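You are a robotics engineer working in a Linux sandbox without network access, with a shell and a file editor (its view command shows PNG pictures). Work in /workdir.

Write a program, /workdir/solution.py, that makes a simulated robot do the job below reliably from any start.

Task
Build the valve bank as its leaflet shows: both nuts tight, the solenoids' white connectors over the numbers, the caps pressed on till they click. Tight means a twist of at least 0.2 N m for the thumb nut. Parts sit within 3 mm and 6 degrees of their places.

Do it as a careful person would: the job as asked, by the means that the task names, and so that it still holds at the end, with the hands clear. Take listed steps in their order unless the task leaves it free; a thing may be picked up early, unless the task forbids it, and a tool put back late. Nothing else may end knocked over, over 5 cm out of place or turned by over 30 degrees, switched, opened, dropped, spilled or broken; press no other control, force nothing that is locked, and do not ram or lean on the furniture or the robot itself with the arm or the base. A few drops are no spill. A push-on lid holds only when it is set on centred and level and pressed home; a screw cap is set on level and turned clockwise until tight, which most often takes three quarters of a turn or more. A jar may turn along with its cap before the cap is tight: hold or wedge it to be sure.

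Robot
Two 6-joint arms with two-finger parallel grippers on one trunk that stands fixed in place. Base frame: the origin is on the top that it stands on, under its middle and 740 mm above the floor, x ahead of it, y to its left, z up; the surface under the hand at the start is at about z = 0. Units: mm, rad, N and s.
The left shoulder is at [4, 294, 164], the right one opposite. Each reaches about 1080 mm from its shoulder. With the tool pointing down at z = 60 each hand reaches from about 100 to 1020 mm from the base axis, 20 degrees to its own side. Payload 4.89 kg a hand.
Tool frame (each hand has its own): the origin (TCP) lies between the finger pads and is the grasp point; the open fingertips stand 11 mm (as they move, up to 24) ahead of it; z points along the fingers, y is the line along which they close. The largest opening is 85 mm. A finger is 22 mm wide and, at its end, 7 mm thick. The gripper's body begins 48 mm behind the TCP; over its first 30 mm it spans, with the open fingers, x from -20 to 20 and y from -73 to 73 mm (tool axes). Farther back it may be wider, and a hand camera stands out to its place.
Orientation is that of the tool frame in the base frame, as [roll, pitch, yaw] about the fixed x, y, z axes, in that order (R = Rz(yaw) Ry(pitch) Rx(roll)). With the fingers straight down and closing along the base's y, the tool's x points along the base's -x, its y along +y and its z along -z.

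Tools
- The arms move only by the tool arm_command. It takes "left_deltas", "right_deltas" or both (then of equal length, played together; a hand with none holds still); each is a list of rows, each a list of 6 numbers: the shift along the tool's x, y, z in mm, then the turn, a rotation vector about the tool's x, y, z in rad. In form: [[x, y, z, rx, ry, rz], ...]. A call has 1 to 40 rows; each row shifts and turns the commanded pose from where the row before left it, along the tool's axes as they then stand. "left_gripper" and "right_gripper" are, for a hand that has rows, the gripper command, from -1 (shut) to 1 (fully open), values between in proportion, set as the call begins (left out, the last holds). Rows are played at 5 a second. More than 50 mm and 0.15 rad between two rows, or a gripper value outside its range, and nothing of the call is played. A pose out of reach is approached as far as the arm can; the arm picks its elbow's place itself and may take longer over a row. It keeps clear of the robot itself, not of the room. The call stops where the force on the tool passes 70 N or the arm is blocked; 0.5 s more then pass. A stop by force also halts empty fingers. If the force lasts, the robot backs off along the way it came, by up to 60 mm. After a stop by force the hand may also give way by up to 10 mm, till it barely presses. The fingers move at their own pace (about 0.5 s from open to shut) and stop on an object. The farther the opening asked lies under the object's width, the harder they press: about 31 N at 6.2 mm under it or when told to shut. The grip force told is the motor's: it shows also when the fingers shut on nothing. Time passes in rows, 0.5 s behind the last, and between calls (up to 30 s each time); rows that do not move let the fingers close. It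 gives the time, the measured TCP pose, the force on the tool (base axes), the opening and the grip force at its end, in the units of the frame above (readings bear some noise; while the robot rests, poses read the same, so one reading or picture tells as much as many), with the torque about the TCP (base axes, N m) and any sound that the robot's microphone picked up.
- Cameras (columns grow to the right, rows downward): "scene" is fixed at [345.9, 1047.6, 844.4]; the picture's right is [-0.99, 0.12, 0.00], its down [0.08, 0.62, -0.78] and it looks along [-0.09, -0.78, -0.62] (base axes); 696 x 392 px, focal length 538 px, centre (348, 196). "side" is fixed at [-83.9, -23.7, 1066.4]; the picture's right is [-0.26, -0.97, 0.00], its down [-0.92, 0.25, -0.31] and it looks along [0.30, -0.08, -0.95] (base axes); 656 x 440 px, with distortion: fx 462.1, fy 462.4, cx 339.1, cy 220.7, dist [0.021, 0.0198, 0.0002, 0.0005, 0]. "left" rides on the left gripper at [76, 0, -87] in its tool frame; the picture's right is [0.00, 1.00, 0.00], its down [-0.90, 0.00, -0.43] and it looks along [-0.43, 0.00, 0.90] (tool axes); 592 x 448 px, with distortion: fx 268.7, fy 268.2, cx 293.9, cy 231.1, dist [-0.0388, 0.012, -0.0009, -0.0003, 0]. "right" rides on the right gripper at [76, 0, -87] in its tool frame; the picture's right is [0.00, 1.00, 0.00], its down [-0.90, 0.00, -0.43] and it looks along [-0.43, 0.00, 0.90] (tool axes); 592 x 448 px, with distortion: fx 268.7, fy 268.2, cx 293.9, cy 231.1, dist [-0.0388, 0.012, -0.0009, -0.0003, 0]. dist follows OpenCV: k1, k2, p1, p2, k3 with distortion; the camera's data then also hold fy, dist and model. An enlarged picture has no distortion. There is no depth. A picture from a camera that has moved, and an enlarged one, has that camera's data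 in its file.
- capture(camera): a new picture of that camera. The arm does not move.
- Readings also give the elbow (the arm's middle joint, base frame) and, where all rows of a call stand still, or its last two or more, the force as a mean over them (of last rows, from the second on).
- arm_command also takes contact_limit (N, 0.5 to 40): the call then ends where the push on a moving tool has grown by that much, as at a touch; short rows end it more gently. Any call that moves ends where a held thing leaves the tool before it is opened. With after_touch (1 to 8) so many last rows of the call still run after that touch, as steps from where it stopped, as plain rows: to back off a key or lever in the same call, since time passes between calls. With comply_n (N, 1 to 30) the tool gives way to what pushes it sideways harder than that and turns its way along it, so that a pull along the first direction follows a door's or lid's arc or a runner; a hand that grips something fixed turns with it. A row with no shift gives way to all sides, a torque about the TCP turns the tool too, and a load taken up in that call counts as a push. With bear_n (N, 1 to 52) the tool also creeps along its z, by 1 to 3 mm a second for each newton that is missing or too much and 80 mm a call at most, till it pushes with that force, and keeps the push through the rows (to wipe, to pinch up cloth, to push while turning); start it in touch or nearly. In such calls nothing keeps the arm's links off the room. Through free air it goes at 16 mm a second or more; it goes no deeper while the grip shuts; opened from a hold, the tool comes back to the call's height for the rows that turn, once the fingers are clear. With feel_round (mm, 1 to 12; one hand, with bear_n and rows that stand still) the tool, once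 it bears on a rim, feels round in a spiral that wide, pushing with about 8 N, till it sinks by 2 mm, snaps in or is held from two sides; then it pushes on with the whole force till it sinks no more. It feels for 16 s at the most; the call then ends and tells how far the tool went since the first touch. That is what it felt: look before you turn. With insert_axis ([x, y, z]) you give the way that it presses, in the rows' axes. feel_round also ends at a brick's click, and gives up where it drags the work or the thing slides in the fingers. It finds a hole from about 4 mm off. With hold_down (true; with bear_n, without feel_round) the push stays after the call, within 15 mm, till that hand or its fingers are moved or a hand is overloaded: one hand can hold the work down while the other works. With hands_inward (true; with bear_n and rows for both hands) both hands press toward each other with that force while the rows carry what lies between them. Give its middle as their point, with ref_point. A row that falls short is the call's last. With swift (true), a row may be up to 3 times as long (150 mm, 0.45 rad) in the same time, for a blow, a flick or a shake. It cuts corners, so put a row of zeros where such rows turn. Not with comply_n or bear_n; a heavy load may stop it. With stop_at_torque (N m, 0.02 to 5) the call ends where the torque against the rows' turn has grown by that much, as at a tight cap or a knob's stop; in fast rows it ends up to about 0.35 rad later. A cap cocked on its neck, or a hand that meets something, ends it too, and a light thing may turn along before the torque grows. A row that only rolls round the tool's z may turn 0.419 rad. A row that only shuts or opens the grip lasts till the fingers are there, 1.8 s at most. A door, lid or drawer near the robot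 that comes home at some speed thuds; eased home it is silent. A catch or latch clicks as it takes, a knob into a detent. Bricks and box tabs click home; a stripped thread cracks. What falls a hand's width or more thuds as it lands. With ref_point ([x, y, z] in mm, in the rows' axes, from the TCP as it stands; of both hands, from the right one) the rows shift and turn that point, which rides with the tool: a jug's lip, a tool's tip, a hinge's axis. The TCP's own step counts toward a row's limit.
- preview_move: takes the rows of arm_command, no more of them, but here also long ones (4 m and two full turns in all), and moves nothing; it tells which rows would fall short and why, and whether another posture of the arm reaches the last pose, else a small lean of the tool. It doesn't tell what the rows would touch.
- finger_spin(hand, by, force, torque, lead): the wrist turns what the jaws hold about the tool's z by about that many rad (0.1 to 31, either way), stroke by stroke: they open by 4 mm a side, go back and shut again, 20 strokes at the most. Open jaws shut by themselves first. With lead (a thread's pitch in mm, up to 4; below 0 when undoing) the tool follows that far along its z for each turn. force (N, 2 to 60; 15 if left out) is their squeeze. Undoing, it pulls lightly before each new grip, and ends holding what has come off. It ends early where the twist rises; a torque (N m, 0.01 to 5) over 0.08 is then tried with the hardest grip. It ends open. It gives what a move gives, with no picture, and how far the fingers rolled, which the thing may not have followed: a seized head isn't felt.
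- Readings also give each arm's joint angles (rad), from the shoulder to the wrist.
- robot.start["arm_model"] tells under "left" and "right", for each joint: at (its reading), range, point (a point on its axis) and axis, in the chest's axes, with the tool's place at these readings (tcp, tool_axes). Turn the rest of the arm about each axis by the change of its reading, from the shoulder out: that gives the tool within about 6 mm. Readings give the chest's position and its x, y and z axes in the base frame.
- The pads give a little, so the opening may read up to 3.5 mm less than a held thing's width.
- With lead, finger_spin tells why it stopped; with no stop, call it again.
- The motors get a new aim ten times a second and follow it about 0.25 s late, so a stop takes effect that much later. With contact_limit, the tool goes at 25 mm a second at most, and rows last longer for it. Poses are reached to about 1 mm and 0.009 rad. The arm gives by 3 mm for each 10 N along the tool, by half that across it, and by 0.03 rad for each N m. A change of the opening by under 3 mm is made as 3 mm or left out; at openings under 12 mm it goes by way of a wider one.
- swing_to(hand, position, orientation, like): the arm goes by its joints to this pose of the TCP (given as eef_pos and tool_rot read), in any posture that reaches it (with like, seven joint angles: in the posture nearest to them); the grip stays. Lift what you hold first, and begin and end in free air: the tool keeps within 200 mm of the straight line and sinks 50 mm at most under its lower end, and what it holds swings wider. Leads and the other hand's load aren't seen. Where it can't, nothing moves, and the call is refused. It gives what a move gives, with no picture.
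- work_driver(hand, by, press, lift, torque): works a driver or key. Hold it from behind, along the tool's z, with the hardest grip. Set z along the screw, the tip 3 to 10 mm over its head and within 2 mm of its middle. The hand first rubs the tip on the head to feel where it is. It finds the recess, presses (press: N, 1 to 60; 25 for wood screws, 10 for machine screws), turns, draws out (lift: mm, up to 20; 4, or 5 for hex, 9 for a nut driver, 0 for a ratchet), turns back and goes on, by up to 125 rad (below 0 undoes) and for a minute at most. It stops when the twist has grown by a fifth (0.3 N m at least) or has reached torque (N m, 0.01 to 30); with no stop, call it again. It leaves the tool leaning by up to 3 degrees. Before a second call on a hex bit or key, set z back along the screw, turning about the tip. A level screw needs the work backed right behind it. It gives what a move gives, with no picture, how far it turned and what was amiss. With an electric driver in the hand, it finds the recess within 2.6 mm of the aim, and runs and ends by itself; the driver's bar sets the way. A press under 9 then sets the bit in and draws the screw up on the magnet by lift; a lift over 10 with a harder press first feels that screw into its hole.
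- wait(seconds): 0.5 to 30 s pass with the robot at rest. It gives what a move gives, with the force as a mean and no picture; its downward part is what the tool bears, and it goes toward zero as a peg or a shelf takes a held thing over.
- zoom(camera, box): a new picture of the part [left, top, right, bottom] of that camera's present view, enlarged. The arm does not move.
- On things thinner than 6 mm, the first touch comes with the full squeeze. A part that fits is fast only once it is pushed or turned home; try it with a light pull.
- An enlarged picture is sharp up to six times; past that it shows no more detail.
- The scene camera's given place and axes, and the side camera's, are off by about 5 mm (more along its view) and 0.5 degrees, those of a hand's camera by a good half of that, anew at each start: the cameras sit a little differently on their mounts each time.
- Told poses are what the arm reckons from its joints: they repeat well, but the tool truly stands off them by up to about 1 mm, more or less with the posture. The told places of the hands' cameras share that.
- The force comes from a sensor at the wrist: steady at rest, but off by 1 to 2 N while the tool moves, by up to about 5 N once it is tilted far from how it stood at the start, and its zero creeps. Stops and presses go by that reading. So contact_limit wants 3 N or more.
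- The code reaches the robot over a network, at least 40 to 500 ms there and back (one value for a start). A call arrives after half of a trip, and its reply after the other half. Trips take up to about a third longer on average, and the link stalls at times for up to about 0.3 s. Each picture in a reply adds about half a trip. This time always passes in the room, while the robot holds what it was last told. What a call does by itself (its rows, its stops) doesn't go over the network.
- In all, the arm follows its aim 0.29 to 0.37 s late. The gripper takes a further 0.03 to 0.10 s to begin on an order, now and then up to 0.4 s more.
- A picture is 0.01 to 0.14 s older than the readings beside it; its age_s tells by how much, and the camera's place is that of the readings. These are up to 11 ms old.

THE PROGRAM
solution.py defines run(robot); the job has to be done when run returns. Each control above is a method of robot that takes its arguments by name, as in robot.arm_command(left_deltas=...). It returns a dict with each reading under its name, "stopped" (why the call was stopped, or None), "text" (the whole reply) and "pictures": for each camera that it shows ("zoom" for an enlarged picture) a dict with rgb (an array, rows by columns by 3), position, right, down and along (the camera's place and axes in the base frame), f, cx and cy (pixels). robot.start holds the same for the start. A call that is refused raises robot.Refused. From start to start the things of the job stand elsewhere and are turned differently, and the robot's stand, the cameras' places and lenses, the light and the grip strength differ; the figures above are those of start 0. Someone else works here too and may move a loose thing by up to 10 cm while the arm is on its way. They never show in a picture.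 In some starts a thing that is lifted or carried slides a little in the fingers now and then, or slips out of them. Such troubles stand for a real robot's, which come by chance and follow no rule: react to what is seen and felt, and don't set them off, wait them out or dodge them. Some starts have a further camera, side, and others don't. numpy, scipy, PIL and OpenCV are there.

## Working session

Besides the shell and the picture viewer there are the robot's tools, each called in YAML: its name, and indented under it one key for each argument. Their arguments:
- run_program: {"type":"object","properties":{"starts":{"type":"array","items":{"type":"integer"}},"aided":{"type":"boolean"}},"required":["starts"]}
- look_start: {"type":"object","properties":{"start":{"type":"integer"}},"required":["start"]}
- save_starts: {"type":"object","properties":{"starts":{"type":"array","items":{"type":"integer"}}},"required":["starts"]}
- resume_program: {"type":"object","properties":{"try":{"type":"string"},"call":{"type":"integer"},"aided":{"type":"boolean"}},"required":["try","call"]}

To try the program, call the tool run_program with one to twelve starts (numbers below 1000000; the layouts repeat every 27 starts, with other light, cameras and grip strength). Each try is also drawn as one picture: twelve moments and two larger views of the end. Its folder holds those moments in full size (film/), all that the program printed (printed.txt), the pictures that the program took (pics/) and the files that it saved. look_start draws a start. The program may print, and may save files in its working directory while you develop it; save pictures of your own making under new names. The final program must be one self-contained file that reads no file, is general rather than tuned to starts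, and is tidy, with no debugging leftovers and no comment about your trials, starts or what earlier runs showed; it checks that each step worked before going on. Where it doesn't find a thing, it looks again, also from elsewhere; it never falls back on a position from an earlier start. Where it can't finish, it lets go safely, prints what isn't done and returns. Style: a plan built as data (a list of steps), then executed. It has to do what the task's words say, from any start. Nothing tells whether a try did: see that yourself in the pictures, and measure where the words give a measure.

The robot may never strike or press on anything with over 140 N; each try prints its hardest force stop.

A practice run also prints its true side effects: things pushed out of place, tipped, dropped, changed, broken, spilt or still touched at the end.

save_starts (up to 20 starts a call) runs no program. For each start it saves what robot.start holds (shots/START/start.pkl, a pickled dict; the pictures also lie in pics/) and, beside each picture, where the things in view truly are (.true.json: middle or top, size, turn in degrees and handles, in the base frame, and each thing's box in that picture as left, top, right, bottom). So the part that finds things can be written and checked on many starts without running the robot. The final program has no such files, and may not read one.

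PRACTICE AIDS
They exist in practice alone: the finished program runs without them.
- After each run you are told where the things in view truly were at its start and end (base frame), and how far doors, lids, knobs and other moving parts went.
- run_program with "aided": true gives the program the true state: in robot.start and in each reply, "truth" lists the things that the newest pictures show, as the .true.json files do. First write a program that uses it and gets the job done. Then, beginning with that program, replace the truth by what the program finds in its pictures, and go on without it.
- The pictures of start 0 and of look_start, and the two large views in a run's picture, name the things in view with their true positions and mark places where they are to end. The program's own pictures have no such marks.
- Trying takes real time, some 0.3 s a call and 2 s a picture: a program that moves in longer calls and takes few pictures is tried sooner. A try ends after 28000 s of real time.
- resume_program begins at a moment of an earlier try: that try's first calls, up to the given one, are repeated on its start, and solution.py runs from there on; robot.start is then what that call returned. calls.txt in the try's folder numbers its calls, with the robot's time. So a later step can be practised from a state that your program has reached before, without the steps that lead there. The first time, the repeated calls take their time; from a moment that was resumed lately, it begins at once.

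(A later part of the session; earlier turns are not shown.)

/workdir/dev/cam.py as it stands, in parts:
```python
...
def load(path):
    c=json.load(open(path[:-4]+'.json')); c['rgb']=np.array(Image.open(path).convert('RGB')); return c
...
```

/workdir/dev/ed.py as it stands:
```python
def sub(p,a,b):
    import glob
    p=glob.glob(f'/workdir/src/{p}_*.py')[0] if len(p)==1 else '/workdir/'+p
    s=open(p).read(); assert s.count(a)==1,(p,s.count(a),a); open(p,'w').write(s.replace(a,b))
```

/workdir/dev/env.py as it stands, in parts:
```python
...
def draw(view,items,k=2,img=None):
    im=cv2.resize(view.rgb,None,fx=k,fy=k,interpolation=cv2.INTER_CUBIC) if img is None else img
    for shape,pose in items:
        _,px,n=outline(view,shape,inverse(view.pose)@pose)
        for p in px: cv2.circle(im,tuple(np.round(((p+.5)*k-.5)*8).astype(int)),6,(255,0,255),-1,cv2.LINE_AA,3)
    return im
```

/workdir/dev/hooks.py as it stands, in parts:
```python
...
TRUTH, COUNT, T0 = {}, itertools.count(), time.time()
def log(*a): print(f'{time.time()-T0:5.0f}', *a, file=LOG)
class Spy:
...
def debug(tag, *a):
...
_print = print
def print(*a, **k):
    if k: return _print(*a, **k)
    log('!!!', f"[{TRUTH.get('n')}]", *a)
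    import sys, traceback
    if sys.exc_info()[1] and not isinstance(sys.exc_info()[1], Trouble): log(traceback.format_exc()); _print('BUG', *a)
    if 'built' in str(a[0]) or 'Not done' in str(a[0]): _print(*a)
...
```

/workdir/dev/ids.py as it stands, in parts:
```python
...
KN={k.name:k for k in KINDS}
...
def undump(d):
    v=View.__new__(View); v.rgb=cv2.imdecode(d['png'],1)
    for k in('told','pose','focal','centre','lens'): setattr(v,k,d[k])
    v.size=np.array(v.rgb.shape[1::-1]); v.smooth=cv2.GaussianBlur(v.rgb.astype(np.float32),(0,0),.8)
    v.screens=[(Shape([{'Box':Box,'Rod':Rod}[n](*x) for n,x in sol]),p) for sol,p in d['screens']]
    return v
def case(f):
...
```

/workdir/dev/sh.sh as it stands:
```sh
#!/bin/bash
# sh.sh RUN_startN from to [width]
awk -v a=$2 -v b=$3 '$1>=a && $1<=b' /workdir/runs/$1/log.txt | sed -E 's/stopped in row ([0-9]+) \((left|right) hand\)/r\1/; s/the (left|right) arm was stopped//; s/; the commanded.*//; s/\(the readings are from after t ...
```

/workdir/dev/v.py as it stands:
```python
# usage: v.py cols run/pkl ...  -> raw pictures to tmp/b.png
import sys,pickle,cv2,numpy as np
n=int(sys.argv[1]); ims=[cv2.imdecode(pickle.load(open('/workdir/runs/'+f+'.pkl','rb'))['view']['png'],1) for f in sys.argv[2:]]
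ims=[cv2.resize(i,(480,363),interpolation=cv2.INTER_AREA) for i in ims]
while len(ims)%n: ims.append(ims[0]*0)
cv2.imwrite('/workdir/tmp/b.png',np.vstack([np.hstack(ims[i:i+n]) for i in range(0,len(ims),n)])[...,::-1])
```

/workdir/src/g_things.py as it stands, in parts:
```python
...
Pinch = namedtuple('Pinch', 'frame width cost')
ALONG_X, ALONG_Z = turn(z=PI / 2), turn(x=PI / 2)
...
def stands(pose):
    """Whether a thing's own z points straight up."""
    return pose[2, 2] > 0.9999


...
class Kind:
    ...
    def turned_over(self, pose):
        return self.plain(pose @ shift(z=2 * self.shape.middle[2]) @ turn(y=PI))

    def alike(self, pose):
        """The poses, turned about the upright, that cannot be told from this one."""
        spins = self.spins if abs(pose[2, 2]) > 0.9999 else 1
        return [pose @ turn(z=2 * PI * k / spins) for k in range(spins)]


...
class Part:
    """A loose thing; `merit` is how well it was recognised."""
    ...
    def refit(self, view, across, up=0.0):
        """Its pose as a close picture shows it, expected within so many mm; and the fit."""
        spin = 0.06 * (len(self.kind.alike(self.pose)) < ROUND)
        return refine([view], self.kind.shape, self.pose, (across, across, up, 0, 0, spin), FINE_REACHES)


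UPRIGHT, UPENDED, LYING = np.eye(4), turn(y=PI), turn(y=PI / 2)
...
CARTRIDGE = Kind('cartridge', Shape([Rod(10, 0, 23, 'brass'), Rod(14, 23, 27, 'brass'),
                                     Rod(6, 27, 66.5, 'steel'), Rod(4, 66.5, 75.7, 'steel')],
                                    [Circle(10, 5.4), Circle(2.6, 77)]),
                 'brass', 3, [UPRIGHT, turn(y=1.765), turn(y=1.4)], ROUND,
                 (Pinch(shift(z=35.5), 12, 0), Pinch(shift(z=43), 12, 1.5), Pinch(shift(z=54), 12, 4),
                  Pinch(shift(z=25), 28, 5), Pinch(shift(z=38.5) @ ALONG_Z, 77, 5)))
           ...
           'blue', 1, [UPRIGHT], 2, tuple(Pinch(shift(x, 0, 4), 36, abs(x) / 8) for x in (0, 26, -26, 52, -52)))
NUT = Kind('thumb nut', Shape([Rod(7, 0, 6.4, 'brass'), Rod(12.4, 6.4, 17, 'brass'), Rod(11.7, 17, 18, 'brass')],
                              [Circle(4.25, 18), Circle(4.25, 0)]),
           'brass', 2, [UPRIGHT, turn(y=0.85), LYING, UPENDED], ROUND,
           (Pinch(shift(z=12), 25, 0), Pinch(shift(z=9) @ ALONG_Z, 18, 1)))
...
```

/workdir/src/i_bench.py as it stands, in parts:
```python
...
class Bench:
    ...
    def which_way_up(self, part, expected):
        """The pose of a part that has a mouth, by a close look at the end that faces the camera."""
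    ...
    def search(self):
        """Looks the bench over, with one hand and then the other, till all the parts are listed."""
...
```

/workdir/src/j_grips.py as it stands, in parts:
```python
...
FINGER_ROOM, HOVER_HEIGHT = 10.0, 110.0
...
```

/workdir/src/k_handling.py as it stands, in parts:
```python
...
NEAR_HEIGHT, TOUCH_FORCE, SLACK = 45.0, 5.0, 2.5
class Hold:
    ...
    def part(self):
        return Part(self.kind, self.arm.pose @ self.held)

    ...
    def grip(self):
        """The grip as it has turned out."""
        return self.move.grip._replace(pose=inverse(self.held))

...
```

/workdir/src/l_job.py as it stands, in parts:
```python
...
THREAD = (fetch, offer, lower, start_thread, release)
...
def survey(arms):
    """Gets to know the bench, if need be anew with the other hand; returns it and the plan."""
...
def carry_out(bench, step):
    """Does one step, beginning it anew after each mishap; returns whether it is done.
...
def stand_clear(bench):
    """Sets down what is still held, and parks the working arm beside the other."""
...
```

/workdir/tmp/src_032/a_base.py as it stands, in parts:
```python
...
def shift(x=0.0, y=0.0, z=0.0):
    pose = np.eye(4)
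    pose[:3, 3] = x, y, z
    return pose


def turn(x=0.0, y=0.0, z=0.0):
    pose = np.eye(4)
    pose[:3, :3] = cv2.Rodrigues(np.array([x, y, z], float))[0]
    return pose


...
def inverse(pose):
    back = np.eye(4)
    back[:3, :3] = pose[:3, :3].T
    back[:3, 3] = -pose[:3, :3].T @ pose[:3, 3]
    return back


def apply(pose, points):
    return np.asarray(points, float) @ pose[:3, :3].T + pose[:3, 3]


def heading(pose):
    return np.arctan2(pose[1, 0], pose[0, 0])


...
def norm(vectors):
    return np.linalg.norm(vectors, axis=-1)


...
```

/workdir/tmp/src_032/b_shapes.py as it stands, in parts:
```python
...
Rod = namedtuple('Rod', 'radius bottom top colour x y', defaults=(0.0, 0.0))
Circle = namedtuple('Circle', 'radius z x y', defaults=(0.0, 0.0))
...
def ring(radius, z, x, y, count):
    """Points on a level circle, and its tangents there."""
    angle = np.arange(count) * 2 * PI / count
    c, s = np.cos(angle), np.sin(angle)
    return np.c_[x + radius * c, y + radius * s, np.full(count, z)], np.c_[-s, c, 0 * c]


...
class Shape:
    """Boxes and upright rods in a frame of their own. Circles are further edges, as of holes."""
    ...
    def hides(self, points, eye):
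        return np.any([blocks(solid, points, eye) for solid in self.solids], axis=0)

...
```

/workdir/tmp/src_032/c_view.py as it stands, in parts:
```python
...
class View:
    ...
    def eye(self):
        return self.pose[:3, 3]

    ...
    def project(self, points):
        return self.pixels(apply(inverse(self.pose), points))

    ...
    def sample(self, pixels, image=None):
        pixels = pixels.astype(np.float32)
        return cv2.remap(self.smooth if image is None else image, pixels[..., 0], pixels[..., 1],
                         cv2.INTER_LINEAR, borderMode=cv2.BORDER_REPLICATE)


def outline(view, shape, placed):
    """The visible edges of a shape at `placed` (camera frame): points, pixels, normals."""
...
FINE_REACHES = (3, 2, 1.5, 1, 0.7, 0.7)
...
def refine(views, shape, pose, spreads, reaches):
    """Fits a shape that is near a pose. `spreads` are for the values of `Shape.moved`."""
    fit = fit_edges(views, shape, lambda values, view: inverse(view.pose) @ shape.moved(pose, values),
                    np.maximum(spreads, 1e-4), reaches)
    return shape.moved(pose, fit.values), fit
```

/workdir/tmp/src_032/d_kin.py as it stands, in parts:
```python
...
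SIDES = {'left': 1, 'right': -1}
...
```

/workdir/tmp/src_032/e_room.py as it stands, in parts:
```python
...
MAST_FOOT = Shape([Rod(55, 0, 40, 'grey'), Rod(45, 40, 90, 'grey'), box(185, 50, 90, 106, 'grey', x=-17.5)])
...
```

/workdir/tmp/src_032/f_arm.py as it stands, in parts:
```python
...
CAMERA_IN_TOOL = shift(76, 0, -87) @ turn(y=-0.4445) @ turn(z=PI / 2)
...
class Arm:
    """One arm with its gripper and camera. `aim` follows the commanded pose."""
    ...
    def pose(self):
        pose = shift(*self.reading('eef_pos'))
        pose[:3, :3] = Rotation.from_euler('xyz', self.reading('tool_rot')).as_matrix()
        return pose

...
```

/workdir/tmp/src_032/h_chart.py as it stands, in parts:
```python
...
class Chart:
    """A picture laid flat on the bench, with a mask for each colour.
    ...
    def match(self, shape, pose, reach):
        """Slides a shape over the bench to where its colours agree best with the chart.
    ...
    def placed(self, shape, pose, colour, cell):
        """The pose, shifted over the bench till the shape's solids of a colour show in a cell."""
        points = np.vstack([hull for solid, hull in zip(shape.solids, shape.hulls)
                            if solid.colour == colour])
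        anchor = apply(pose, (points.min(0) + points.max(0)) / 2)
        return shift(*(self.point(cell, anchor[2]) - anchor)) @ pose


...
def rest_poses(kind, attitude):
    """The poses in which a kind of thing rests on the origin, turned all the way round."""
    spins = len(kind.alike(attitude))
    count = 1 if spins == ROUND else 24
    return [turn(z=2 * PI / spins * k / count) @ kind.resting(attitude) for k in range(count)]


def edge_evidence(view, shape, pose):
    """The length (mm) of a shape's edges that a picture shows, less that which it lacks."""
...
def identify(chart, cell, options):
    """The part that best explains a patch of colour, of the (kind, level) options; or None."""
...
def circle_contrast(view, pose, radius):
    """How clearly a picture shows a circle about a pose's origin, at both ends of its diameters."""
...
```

View /workdir/tmp/b.png

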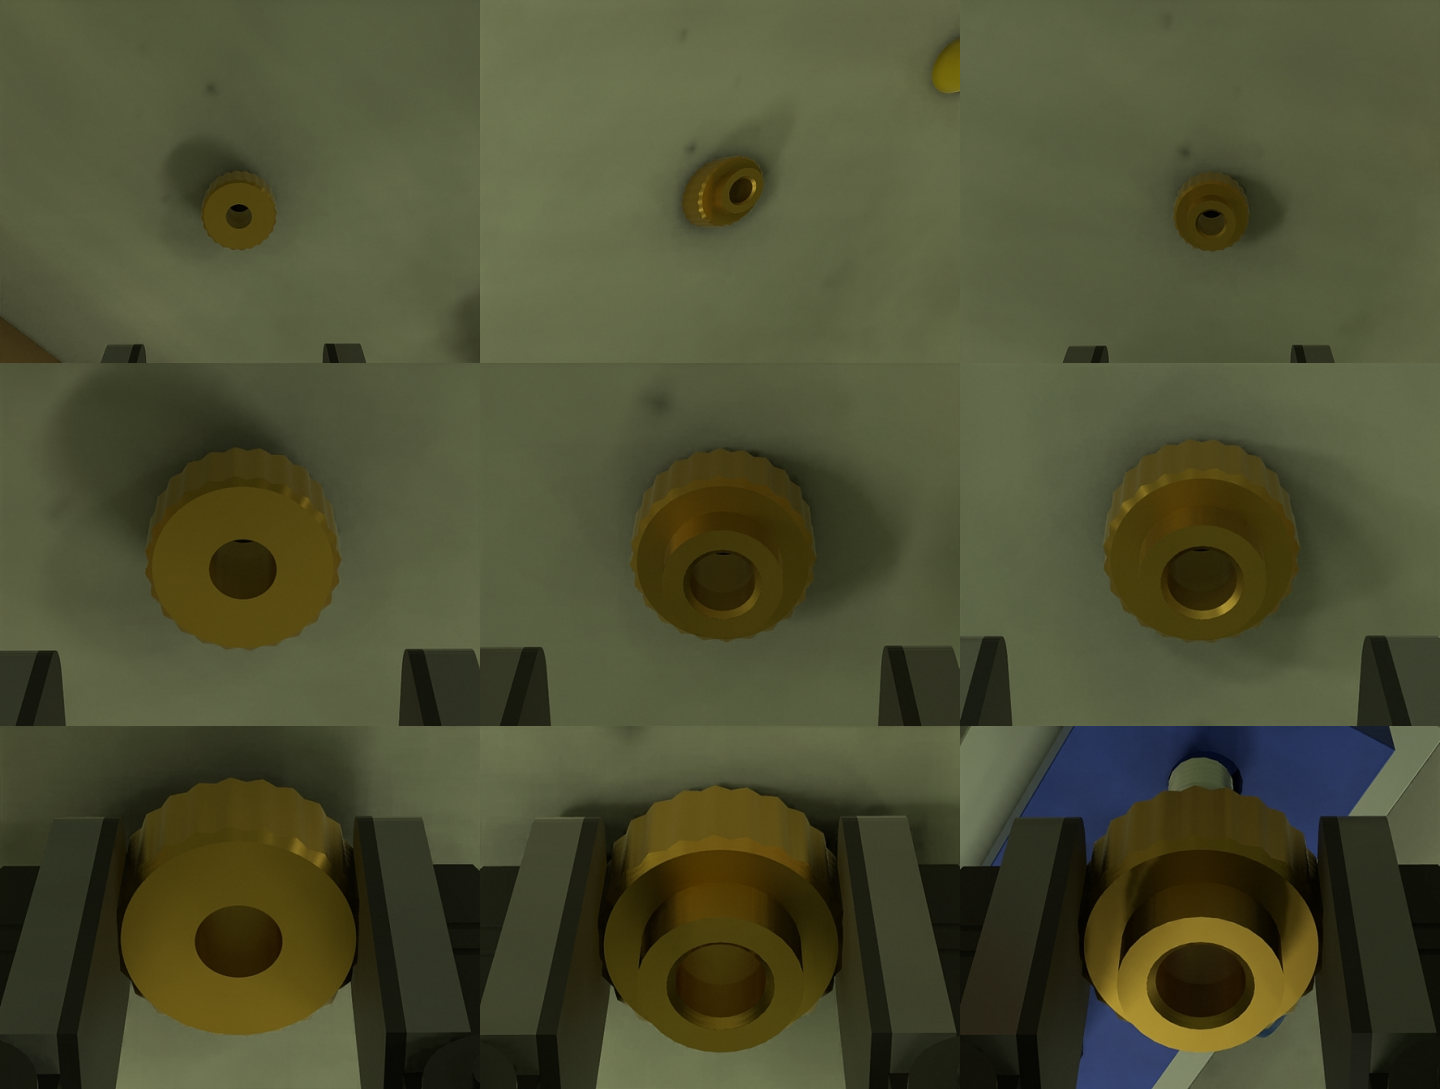

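```bash
cd /workdir; cat > tmp/n1.py <<'EOF'
exec(open('/workdir/dev/ids.py').read())
# radial profile of the top face of upended nuts
F=[f for f in sorted(glob.glob('runs/033_start114/near*.pkl')) if int(f[-7:-4])>=54]
ims=[]
for f in F[:6]:
    d=pickle.load(open(f,'rb')); v=undump(d['view']); P=d['place'].copy(); P[2,3]=0
    Q=NUT.turned_over(P)
    S=Shape([Rod(12.4,6.4,17,'brass'),Rod(8,0,6.4,'brass')],[Circle(5.25,0)])
    Q,fit=refine([v],S,Q,(3,3,0,0,0,0),FINE_REACHES)
    rs=np.arange(3,10,.15)
    prof=np.array([np.sqrt(v.sample(v.project(apply(Q,ring(r,0,0,0,120)[0]))[None])[0]+8) for r in rs])
    g=np.median(norm(prof[2:]-prof[:-2]),axis=1)
    pk=[(round(rs[i+1],2),round(float(g[i]),2)) for i in range(1,len(g)-1) if g[i]>g[i-1] and g[i]>g[i+1] and g[i]>.12]
    print(f[-11:],round(fit.support,2),pk)
    im=v.rgb.copy()
    for p in outline(v,S,inverse(v.pose)@Q)[1]: cv2.circle(im,tuple(p.round().astype(int)),1,(255,0,255),-1)
    ims.append(im[60:400,130:470])
cv2.imwrite('tmp/b.png',np.hstack(ims[:4])[...,::-1])
EOF
python3 tmp/n1.py
```

```text
near054.pkl 0.85 [(np.float64(4.2), 0.99), (np.float64(5.1), 1.49), (np.float64(8.1), 0.48)]
near059.pkl 0.81 [(np.float64(4.2), 0.78), (np.float64(5.1), 2.21), (np.float64(8.1), 0.39), (np.float64(8.85), 0.12)]
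near063.pkl 0.76 [(np.float64(4.2), 0.64), (np.float64(4.5), 0.48), (np.float64(5.1), 2.47), (np.float64(7.95), 0.41)]
near067.pkl 0.76 [(np.float64(4.05), 0.57), (np.float64(5.1), 1.89), (np.float64(8.1), 0.28), (np.float64(8.7), 0.14)]
near072.pkl 0.75 [(np.float64(4.2), 0.54), (np.float64(5.1), 2.8), (np.float64(7.95), 0.46)]
near077.pkl 0.82 [(np.float64(4.2), 0.99), (np.float64(4.5), 0.45), (np.float64(5.1), 2.72), (np.float64(7.95), 0.43)]
```

View /workdir/tmp/b.png

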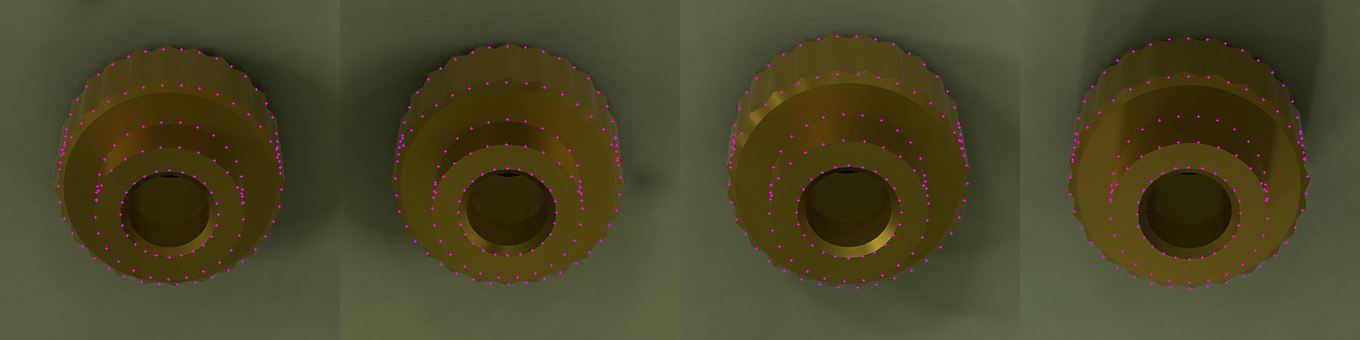

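```bash
cd /workdir; cat > tmp/e3.py <<'EOF'
import sys; sys.path.insert(0,'/workdir/dev')
from ed import sub
sub('g', "Rod(7, 0, 6.4, 'brass')", "Rod(8, 0, 6.4, 'brass')")
sub('g', "[Circle(4.25, 18), Circle(4.25, 0)]", "[Circle(4.25, 18), Circle(5.1, 0)]")
sub('g', "turn(y=0.85)", "turn(y=0.925)")
sub('g', "Pinch(shift(z=9) @ ALONG_Z, 18, 1)))", "Pinch(shift(z=9) @ ALONG_Z, 18, 1)), mouth=5.1)")
EOF
python3 tmp/e3.py; cat > tmp/n2.py <<'EOF'
exec(open('/workdir/dev/ids.py').read())
R={0:[],1:[]}
for f in sorted(glob.glob('runs/03[0-3]_start*/near*.pkl')):
    d=pickle.load(open(f,'rb'))
    if d['kind']!='thumb nut' or not stands(d['place']): continue
    up=int('114' in f and int(f[-7:-4])>=54)
    v=undump(d['view']); P=d['place'].copy()
    if abs(P[2,3])<7: P[2,3]=0
    A,fa=Part(NUT,P).refit(v,2); Q=NUT.turned_over(A)
    B,fb=Part(NUT,Q).refit(v,2)
    R[up].append((circle_contrast(v,Q,5.1),circle_contrast(v,B,5.1),circle_contrast(v,B,8),edge_evidence(v,NUT.shape,B)-edge_evidence(v,NUT.shape,A),norm(B[:2,3]-Q[:2,3])))
    if (R[up][-1][1]>.5)!=up: print(f,np.round(R[up][-1],2))
for k in R: print(k,len(R[k])); print(np.percentile(R[k],[0,5,50,95,100],axis=0).round(2))
EOF
python3 tmp/n2.py
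```

```text
runs/032_start24/near080.pkl [   0.62    0.57    0.2  -158.38    1.18]
runs/033_start114/near122.pkl [ 0.04  0.04  0.03 16.97  0.  ]
0 115
[[   0.04    0.04    0.04 -160.36    0.  ]
 [   0.06    0.06    0.06 -152.1     0.77]
 [   0.12    0.12    0.63 -128.44    2.14]
 [   0.21    0.2     1.7   -99.99    3.51]
 [   0.62    0.57    1.91   22.34    3.72]]
1 22
[[  0.04   0.04   0.03 -95.72   0.  ]
 [  0.4    0.76   0.39 -86.36   0.41]
 [  0.61   2.19   0.79  16.44   2.28]
 [  1.93   2.64   1.78  26.7    2.41]
 [  2.06   2.86   2.15  30.31   2.62]]
```

```bash
cd /workdir; cat > tmp/n3.py <<'EOF'
exec(open('/workdir/dev/ids.py').read())
import collections
C=collections.Counter()
for line in open('runs/033_start114/log.txt'):
    m=re.search(r" id (\d+) brass .*thumb nut",line)
    if m and int(m[1])>=40:
        c,cell,opts,t=case(f'runs/033_start114/id{int(m[1]):03d}.pkl'); p=identify(c,cell,opts)
        print(m[1],round(c.eye[2]),p and (p.kind.name[:5],round(np.degrees(np.arccos(p.pose[2,2]))),round(float(p.merit),2)),end=' | ')
EOF
python3 tmp/n3.py; python3 dev/v.py 2 032_start24/near080 033_start114/near122; dev/sh.sh 033_start114 2270 2330 150
```

```text
 2287 [770] r6: TOUCH 
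 2296 id 121 brass [ 144. -179.] -> ('thumb nut', ([ 143.6, -178.4, 9. ]), 0, 0, 1.32)
 2301 [779] near122 left thumb nut w 25 lean 0.00 [ 143.6 -178.4 0. ] fit [0. 0.] s 0.00 dz 0.0 None
 2301 !!! [779] thumb nut onto stud 2: the thumb nut is no longer where it was seen
 2312 id 123 brass [ 161. -131.] -> ('thumb nut', ([ 161.4, -131.3, 9. ]), 0, 0, 1.38)
 2319 id 124 brass [ 162. -128.] -> ('thumb nut', ([ 162.3, -127.7, 9. ]), 0, 0, 1.28)
 2324 [791] near125 left thumb nut w 25 lean 0.00 [ 160.7 -129.2 -4.7] fit [-1.6 -1.5] s 0.73 dz -4.7 None
 2330 [795] gripped126 w 25.1 g 25.9 fit [0.2 0.3] s 0.69 off [ 0.3 -0. 1.3] slide [-0.6 0.7] -1.2 s 0.71 NoneTraceback (most recent call last):
  File "/workdir/tmp/n3.py", line 7, in <module>
    c,cell,opts,t=case(f'runs/033_start114/id{int(m[1]):03d}.pkl'); p=identify(c,cell,opts)
                                                                      ~~~~~~~~^^^^^^^^^^^^^
  File "/workdir/src/h_chart.py", line 298, in identify
    found = sorted((judged(kind, guess.pose, 0) for guess, kind in guesses[:20]
                    if guess.agreed > max(0.6 * most, 0.2 * guess.area)), key=itemgetter(0), reverse=True)
  File "/workdir/src/h_chart.py", line 298, in <genexpr>
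    found = sorted((judged(kind, guess.pose, 0) for guess, kind in guesses[:20]
                    ~~~~~~^^^^^^^^^^^^^^^^^^^^^
  File "/workdir/src/h_chart.py", line 292, in judged
    pose, _ = refine([chart.view], kind.shape, pose, (3, 3, 0, tilt, tilt, 0.15), (3, 2, 1.5, 1))
              ~~~~~~^^^^^^^^^^^^^^^^^^^^^^^^^^^^^^^^^^^^^^^^^^^^^^^^^^^^^^^^^^^^^^^^^^^^^^^^^^^^^
  File "/workdir/src/c_view.py", line 149, in refine
    fit = fit_edges(views, shape, lambda values, view: inverse(view.pose) @ shape.moved(pose, values),
                    np.maximum(spreads, 1e-4), reaches)
  File "/workdir/src/c_view.py", line 120, in fit_edges
    points, pixels, normals = outline(view, shape, placed)
                              ~~~~~~~^^^^^^^^^^^^^^^^^^^^^
  File "/workdir/src/c_view.py", line 76, in outline
    points, tangents = shape.edges(inverse(placed)[:3, 3])
                       ~~~~~~~~~~~^^^^^^^^^^^^^^^^^^^^^^^^
  File "/workdir/src/b_shapes.py", line 131, in edges
    pieces.append(line([x, y, rod.bottom], [x, y, rod.top], self.spacing))
                  ~~~~^^^^^^^^^^^^^^^^^^^^^^^^^^^^^^^^^^^^^^^^^^^^^^^^^^^
TypeError: 'str' object is not callable
```

View /workdir/tmp/b.png

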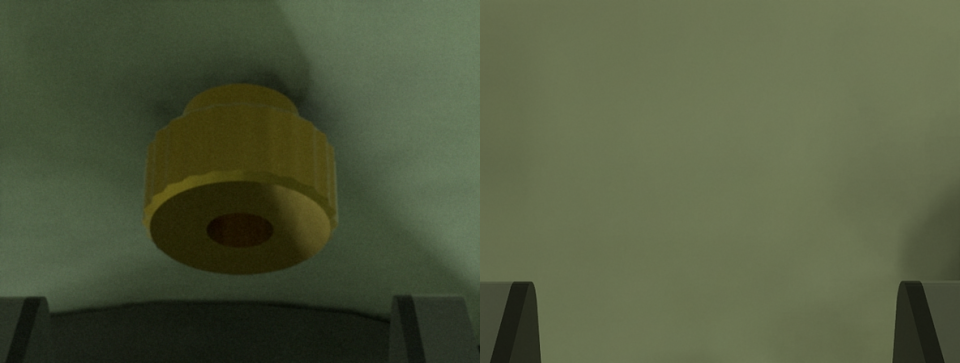

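```bash
cd /workdir; sed -i 's/for line in open/for ln in open/; s/,line)/,ln)/' tmp/n3.py; python3 tmp/n3.py; echo; cat tmp/r_flip.py; dev/sh.sh 033_start116 340 620 170; dev/sh.sh 033_start119 1220 1330 170
```

```text
40 234 ('thumb', 0, 1.5) | 46 245 ('thumb', 0, 1.47) | 49 235 ('thumb', 0, 1.51) | 52 524 ('thumb', 0, 1.4) | 53 235 ('thumb', 0, 1.36) | 58 235 ('thumb', 0, 1.37) | 61 525 ('thumb', 0, 1.38) | 62 226 ('thumb', 0, 1.34) | 65 516 ('thumb', 0, 1.42) | 66 227 ('thumb', 0, 1.34) | 71 226 ('thumb', 0, 1.31) | 76 226 ('thumb', 180, 1.36) | 81 226 ('thumb', 0, 1.26) | 85 226 ('thumb', 0, 1.3) | 90 226 ('thumb', 0, 1.3) | 95 226 ('thumb', 0, 1.32) | 100 516 ('thumb', 0, 1.45) | 101 225 ('thumb', 0, 1.32) | 106 226 ('thumb', 180, 1.38) | 111 226 ('thumb', 180, 1.38) | 116 226 ('thumb', 0, 1.34) | 121 226 ('thumb', 0, 1.32) | 123 516 ('thumb', 0, 1.38) | 124 227 ('thumb', 0, 1.28) | 129 226 ('thumb', 0, 1.31) | 133 226 ('thumb', 0, 1.31) | 138 226 ('thumb', 0, 1.31) | 143 226 ('thumb', 0, 1.32) | 147 226 ('thumb', 0, 1.33) | 151 226 ('thumb', 0, 1.32) | 

def relay_to(bench, part, attitudes):
    moves = [m for att in attitudes for arm in (bench.arm, bench.idle) for m in relay_moves(bench, part, att, SNUG, arm) if np.isfinite(m.cost)]
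    move = min(moves, key=lambda m: m.cost + 3 * (m.arm is not bench.arm))
    if move.arm is not bench.arm: bench.swap()
    come_over(bench, move.place @ move.grip.pose, move.grip.opening)
    seen = bench.sight(part)
    place = min(part.kind.alike(seen.pose), key=partial(apart, move.place))
    assert apart(place, move.place) < 15, ('other pose', seen.pose, move.place)
    take(bench, move._replace(part=seen, place=place)); lift(bench); set_down(bench)
    return bench.loose[-1]
def flip_run(robot):
    bench, plan = survey([Arm(robot, name) for name in SIDES])
    bench.search()
    other = SOLENOIDS[0 if bench.manifold[0, 3] > 230 else 2]
    for kind in (SOLENOIDS[1], CAP, NUT, other):
        try:
            parts = sorted([p for p in bench.loose if p.kind is kind], key=lambda p: norm(p.middle[:2] - [300, -100]))
            for p in parts[1:]: bench.loose.remove(p); bench.fitted.append(p)
            part = relay_to(bench, parts[0], [a for a in kind.attitudes if flips(a) == 1 and abs(a[2, 2]) < .1])
            log('=== lying', kind.name)
            part = relay_to(bench, part, [UPENDED])
            log('=== upended', kind.name)
            bench.loose.remove(part)
            for k in range(3):
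                if bench.reaches(hand_pose((*part.middle[:2], 135), k * 2.1 - 2.1)):
                    bench.loose.append(part); part = bench.sight(part); bench.loose.remove(part)
            step = [s for s in plan if s.kind is kind][0]
            ok = carry_out(bench, step._replace(actions=(fetch, lambda b, s: set_down(b))))
            log('=== DONE righted', kind.name, ok)
        except Exception as e:
            print('flip failed', e); recover(bench)
    stand_clear(bench)
def run(robot):
    try: flip_run(Spy(robot))
    except SystemExit: _print('dev time cap')
TRUTH['cap'] = 2400
 347 [132] r7: TOUCH 
 355 id 28 brass [147. 173.] -> ('cartridge', ([145.4, 172.5, 37.9]), 0, 0, 1.74)
 361 [141] near029 right cartridge w 12 lean 0.00 [145.7 172.5 0. ] fit [ 0.3 -0. ] s 0.86 dz -0.0 None
 369 [145] gripped030 w 12.0 g 23.7 fit [-0.2 -0.4] s 0.85 off [-0.2 -0.4 0.8] slide [-0.3 0.4] -0.2 s 0.83 None
 373 [146] r6: the held thing left the tool 
 373 !!! [146] cartridge into bore 3: : r6: the held thing left the tool
 390 id 31 brass [142. 127.] -> ('cartridge', ([142.2, 99.5, 14.4]), 88, -90, 1.64)
 414 id 32 brass [145. 119.] -> ('cartridge', ([144.4, 103. , 16.3]), 80, -91, 1.27)
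 423 [158] near033 right cartridge w 28 lean 0.53 relay [144.8 141.4 9.9] fit [-0. 1.1] s 0.40 dz -0.0 None
 423 !!! [158] cartridge into bore 3: the cartridge is no longer where it was seen
 441 id 34 brass [142. 130.] -> ('cartridge', ([141.9, 100.8, 14. ]), 90, -91, 1.47)
 465 id 35 brass [144. 119.] -> ('cartridge', ([143.8, 103. , 16.3]), 80, -91, 1.22)
 473 [173] near036 left cartridge w 28 lean 0.53 relay [144.6 140.5 5.7] fit [0.4 0.3] s 0.45 dz -4.2 None
 473 !!! [173] cartridge into bore 3: the cartridge is no longer where it was seen
 487 id 37 brass [146. 130.] -> ('cartridge', ([146.3, 100.9, 14.1]), 90, -91, 1.39)
 504 id 38 brass [144. 120.] -> ('cartridge', ([144.1, 102.5, 16.3]), 80, -91, 1.33)
 515 [185] near039 left cartridge w 28 lean 0.70 relay [144.8 140.7 9.9] fit [0.2 0.9] s 0.44 dz -0.0 None
 515 !!! [185] cartridge into bore 3: the cartridge is no longer where it was seen
 528 id 40 brass [145. 131.] -> ('cartridge', ([145.6, 101.2, 14. ]), 90, -91, 1.34)
 554 id 41 brass [145. 118.] -> ('cartridge', ([145. , 103.1, 16.3]), 80, -91, 1.23)
 561 [197] near042 left cartridge w 28 lean 0.17 relay [145.2 140.7 9.9] fit [-0.3 0.4] s 0.52 dz -0.0 None
 561 !!! [197] cartridge into bore 3: the cartridge is no longer where it was seen
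 581 id 43 brass [145. 128.] -> ('cartridge', ([145.9, 101. , 14.6]), 87, -90, 1.63)
 605 id 44 brass [145. 115.] -> ('cartridge', ([144.1, 101.8, 13.8]), 90, 89, 1.59)
 614 [209] near045 left cartridge w 28 lean 0.18 relay [144.5 138.7 11. ] fit [-0.1 -0.9] s 0.84 dz -2.9 None
 1221 [493] r6: TOUCH 
 1226 [494] snap
 1228 [495] press 26 107.11583333944272 tcp [255.6 -2.4 131.1] F [-0.6, 1.9, 10.0] Tz 0.02 w 0.0 g 18.6 q5 -0.73
 1234 [499] confirm087 [ 0.24 -0.57 -0.37] yaw -0.0 s 0.98 59 None
 1234 [499] === DONE cap onto station 2 t 719.0
 1245 id 88 brass [78. 17.] -> ('cap', ([78. , 17.3, 7.5]), 0, 0, 1.14)
 1248 [505] mouth089 cap facing 1.00 contrast 0.05 None
 1252 [507] near090 left cap w 19 lean 0.35 relay [78. 17.3 0. ] fit [0. 0.] s 0.00 dz 0.0 None
 1252 !!! [507] cap onto station 3: the cap is no longer where it was seen
 1261 id 91 brass [82. 16.] -> None
 1271 id 92 brass [82. 16.] -> ('cap', ([79.8, 17.4, 7.5]), 0, 0, 1.2)
 1286 id 93 brass [78. 17.] -> ('cap', ([78.1, 16.8, 7.5]), 0, 0, 1.14)
 1288 [522] mouth094 cap facing 1.00 contrast 0.06 None
 1293 [524] near095 left cap w 19 lean 0.35 relay [78.1 16.8 0. ] fit [0. 0.] s 0.00 dz 0.0 None
 1293 !!! [524] cap onto station 3: the cap is no longer where it was seen
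 1302 id 96 brass [83. 17.] -> None
 1311 id 97 brass [83. 20.] -> ('cap', ([80.5, 17. , 7.5]), 0, 0, 1.21)
 1327 id 98 brass [79. 17.] -> ('cap', ([78.5, 17.5, 7.5]), 0, 0, 1.27)
 1329 [539] mouth099 cap facing 0.98 contrast 0.05 None
```

```bash
cd /workdir; cat tmp/g1.py; python3 dev/v.py 4 033_start116/{id031,id032,near033,near036,id044,near045} 033_start119/{id088,near090}
```

```text
exec(open('/workdir/dev/ids.py').read())
ims=[]
for f in sys.argv[1:]:
    d=pickle.load(open('/workdir/runs/'+f+'.pkl','rb')); v=undump(d['view']); k=KN[d['kind']]
    P=d['tool']@d['held'] if d['held'] is not None else d['place']
    ims.append(draw(v,[(k.shape,P)],1))
n=3
while len(ims)%n: ims.append(ims[0]*0)
cv2.imwrite('/workdir/tmp/b.png',np.vstack([np.hstack(ims[i:i+n]) for i in range(0,len(ims),n)])[...,::-1])
```

View /workdir/tmp/b.png

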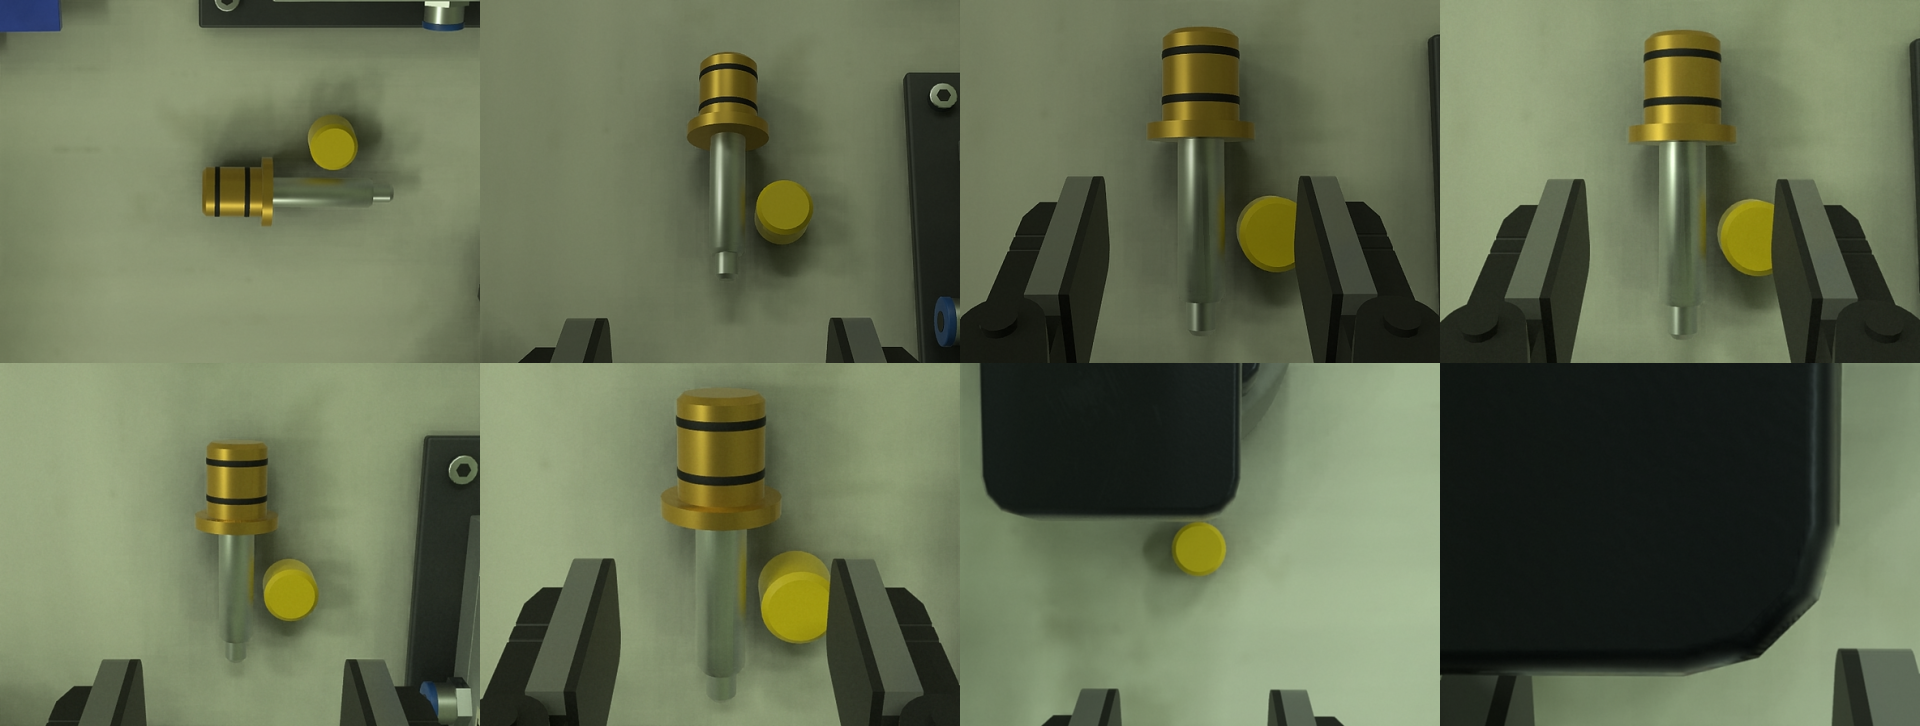

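```bash
cd /workdir; cat > tmp/n4.py <<'EOF'
exec(open('/workdir/dev/ids.py').read())
ims=[]
for f in sys.argv[1:]:
    d=pickle.load(open(f'runs/{f}.pkl','rb')); v=undump(d['view']); chart=Chart(v,d['top'],d['white']); cell=d['cell']
    kind=CARTRIDGE; out=[]
    for att in kind.attitudes:
        poses=[chart.placed(kind.shape,p,kind.colour,cell) for p in rest_poses(kind,att)]
        g=max((chart.match(kind.shape,p,6+kind.shape.radius/3) for p in poses),key=lambda g:g.agreed)
        pose,fit=refine([v],kind.shape,g.pose,(3,3,0,0,0,.15),(3,2,1.5,1)); h=chart.match(kind.shape,pose,0)
        out.append(f'{np.degrees(np.arccos(att[2,2])):.0f}: {g.agreed:.0f} yaw {np.degrees(heading(g.pose)):.0f}->{np.degrees(heading(pose)):.0f} {h.agreed:.0f}/{h.area:.0f} e {edge_evidence(v,kind.shape,pose):.0f} s {fit.support:.2f}')
        if att[2,2]<.9: ims.append(draw(v,[(kind.shape,pose)],1)[30:380,160:460])
    print(f[-5:],' | '.join(out[1:]))
cv2.imwrite('tmp/b.png',np.hstack(ims[:6])[...,::-1])
EOF
python3 tmp/n4.py 033_start116/id0{32,41,44,31,35,38}
```

```text
id032 101: 597 yaw 90->89 599/787 e 67 s 0.48 | 80: 619 yaw -90->-91 615/774 e 118 s 0.61
id041 101: 608 yaw 90->89 611/783 e 85 s 0.53 | 80: 633 yaw -90->-91 612/780 e 111 s 0.66
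id044 101: 520 yaw -90->-90 516/727 e 5 s 0.40 | 80: 589 yaw -90->-91 575/688 e 87 s 0.59
id031 101: 481 yaw 90->90 473/762 e 39 s 0.36 | 80: 523 yaw -90->-87 516/685 e 99 s 0.49
id035 101: 617 yaw 90->89 606/809 e 46 s 0.54 | 80: 634 yaw -90->-91 634/786 e 104 s 0.58
id038 101: 722 yaw 90->89 724/927 e 47 s 0.46 | 80: 695 yaw -90->-91 691/843 e 137 s 0.61
```

View /workdir/tmp/b.png

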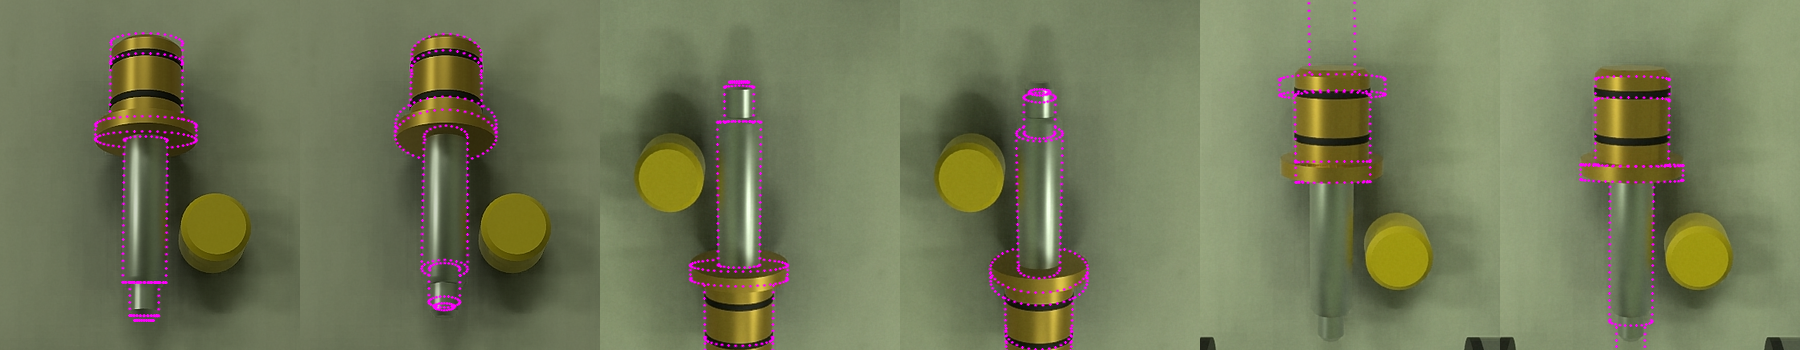

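```bash
cd /workdir; cat > tmp/e4.py <<'EOF'
import sys; sys.path.insert(0,'/workdir/dev')
from ed import sub
sub('g', "[UPRIGHT, turn(y=1.765), turn(y=1.4)]", "[UPRIGHT, turn(y=1.765), turn(y=1.4), LYING]")
sub('g', '''A kind with a
    `mouth` looks alike when turned over, but for a circle of that radius on its underside.''',
 '''A kind with a
    `mouth` looks alike from both ends, but for a circle of that radius on its underside.''')
sub('i', "self.which_way_up(found, part.pose)", "self.which_way_up(found, found.pose if found.kind is NUT else part.pose)")
sub('i', '''        debug('mouth', part, poses, toward, view)
        return poses[0] if circle_contrast(view, poses[0], part.kind.mouth) > 0.5 else poses[1]
''', '''        poses[0], _ = Part(part.kind, poses[0]).refit(view, 2)
        debug('mouth', part, poses, toward, view)
        return poses[0] if circle_contrast(view, poses[0], part.kind.mouth) > 0.5 else poses[1]
''')
sub('j', '''    """The best of the ways round in which a grip can take a part, as a move."""
    places = part.kind.alike(part.pose)
''', '''    """The best of the ways round in which a grip can take a part, with the camera on it; as a move."""
    places = part.kind.alike(part.pose)
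    eyes = (places @ grip.pose @ shift(z=-NEAR_HEIGHT) @ CAMERA_IN_TOOL)[:, :3, 3]
''')
sub('j', '''    costs += [0.25 *''', '''    costs += 8 * MAST_FOOT.hides(eyes, part.middle)
    costs += [0.25 *''')
sub('j', 'FINGER_ROOM, HOVER_HEIGHT = 10.0, 110.0', 'FINGER_ROOM, HOVER_HEIGHT, NEAR_HEIGHT = 10.0, 110.0, 45.0')
sub('k', 'NEAR_HEIGHT, TOUCH_FORCE, SLACK = 45.0, 5.0, 2.5', 'TOUCH_FORCE, SLACK = 5.0, 2.5')
EOF
python3 tmp/e4.py; grep -n 'MAST' src/e_room.py src/d_kin.py; cat > tmp/r_go.py <<'EOF'

def resumed(robot):
    bench, plan = survey([Arm(robot, name) for name in SIDES])
    for step in plan[:SKIP]:
        if step.actions is not THREAD: bench.fitted.append(Part(step.kind, bench.manifold @ step.seat))
    for step in plan[SKIP:UPTO]:
        ok = carry_out(bench, step); debug('done', step)
        if not ok: break
    stand_clear(bench)
def run(robot):
    try: resumed(Spy(robot))
    except SystemExit: _print('dev time cap')
TRUTH['cap'] = 1500
SKIP, UPTO = 6, 8
EOF
dev/mk.sh tmp/r_go.py; cat > tmp/m3.py <<'EOF'
exec(open('/workdir/dev/ids.py').read())
import collections; R=collections.defaultdict(list)
for f in sorted(glob.glob('runs/03[1-3]_start*/mouth*.pkl')):
    d=pickle.load(open(f,'rb')); v=undump(d['view']); k=KN[d['kind']]
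    a=circle_contrast(v,d['place'],k.mouth); b=circle_contrast(v,Part(k,d['place']).refit(v,2)[0],k.mouth)
    R[k.name[-3:],a>.5].append((a,b))
for k in R: print(k,len(R[k]),np.percentile(R[k],[0,50,100],axis=0).T.round(2).tolist())
EOF
python3 tmp/m3.py; python3 tmp/f5.py 11 2 | tail -30 | cut -c1-150
```

```text
src/e_room.py:5:MAST_POLE = (np.array([[0.0, 0.0, 106.0]]), np.array([[-165.0, 0.0, 850.0]]), 20)
src/e_room.py:6:MAST_FOOT = Shape([Rod(55, 0, 40, 'grey'), Rod(45, 40, 90, 'grey'), box(185, 50, 90, 106, 'grey', x=-17.5)])
src/e_room.py:92:            guards = [(post, OTHER_POST_MARGIN), (MAST_POLE, POLE_MARGINS[name])]
src/e_room.py:101:                     for thing in self.things + [(MAST_FOOT, np.eye(4))]]
built
('oid', np.False_) 104 [[0.05, 0.12, 0.27], [0.05, 0.12, 0.29]]
('oid', np.True_) 15 [[0.55, 1.29, 1.74], [0.56, 1.26, 1.75]]
('cap', np.False_) 86 [[0.04, 0.09, 0.18], [0.04, 0.09, 0.19]]
('cap', np.True_) 5 [[1.4, 2.27, 2.31], [1.45, 2.27, 2.34]]
11 car2 car2 car5* cla5* thu4 | thu5 red3 bla4 [gre 4 w30 lean 0.35>0.35 up 1.0 [ 239. -229.] 1s] gre4 cap3 cap3 [cap 6 w19 lean 0.52>0.52 up 1.0 [ 27
2 car2 car3 [car 12 w12 lean 0.72>1.05 up 1.0 [ 320. -279.] 2s] car2 cla5* thu4 [thu 6 w25 lean 0.52>0.52 up 1.0 [ 320. -279.] 1s] thu3 red7* | bla7* 
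```

resume_program:
  try: "033_start114"
  call: 305
  aided: false

```text
start 114: the program ran to its end; ended at 925 s after 228 calls; force stops 0; side effects: vb nut0 is still touched; picture: runs/034_start114/film.png
truly, at the start (base frame, mm): valve cartridge middle [143.0, 107.0, 39.0], turned -56.0 degrees; valve cartridge middle [352.0, -15.0, 39.0], turned 54.0 degrees; valve cartridge middle [347.0, -119.0, 39.0], turned -23.0 degrees; clamp bar middle [216.0, 200.0, 18.0], turned -89.0 degrees; red solenoid middle [325.0, -265.0, 16.0], turned -114.0 degrees; black solenoid middle [148.0, -276.0, 16.0], turned 20.0 degrees; green solenoid middle [134.0, -66.0, 16.0], turned -71.0 degrees; thumb nut middle [285.0, -441.0, 9.0], turned 53.0 degrees; thumb nut middle [427.0, -389.0, 9.0], turned 23.0 degrees; solenoid cap middle [379.0, -536.0, 8.0], turned 39.0 degrees; solenoid cap middle [176.0, -362.0, 8.0], turned -46.0 degrees; solenoid cap middle [377.0, -207.0, 8.0], turned -36.0 degrees; valve bank leaflet middle [519.0, -103.0, 133.0], turned -92.0 degrees; stock carton middle [599.0, 214.0, 45.0], turned -91.0 degrees; stock carton middle [599.0, -600.0, 65.0], turned -90.0 degrees; stock carton middle [599.0, -420.0, 50.0], turned -89.0 degrees
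truly, at the end (base frame, mm): valve cartridge middle [254.0, -51.0, 61.0], turned 169.0 degrees; valve cartridge middle [254.0, -103.0, 61.0], turned 86.0 degrees; valve cartridge middle [254.0, -155.0, 61.0], turned -8.0 degrees; clamp bar middle [254.0, -103.0, 54.0], turned -90.0 degrees; red solenoid middle [325.0, -265.0, 16.0], turned -114.0 degrees; black solenoid middle [148.0, -276.0, 16.0], turned 20.0 degrees; green solenoid middle [134.0, -66.0, 16.0], turned -71.0 degrees; thumb nut middle [254.0, -2.0, 85.0], turned -120.0 degrees; thumb nut middle [254.0, -3.0, 67.0], turned 124.0 degrees; solenoid cap middle [379.0, -536.0, 8.0], turned 39.0 degrees; solenoid cap middle [176.0, -362.0, 8.0], turned -46.0 degrees; solenoid cap middle [377.0, -207.0, 8.0], turned -36.0 degrees; bar rest middle [216.0, 200.0, 7.0], turned -89.0 degrees; cartridge rack middle [327.0, 197.0, 10.0], turned -90.0 degrees; valve bank leaflet middle [519.0, -103.0, 133.0], turned -92.0 degrees; stock carton middle [599.0, 214.0, 45.0], turned -91.0 degrees
dev time cap
```

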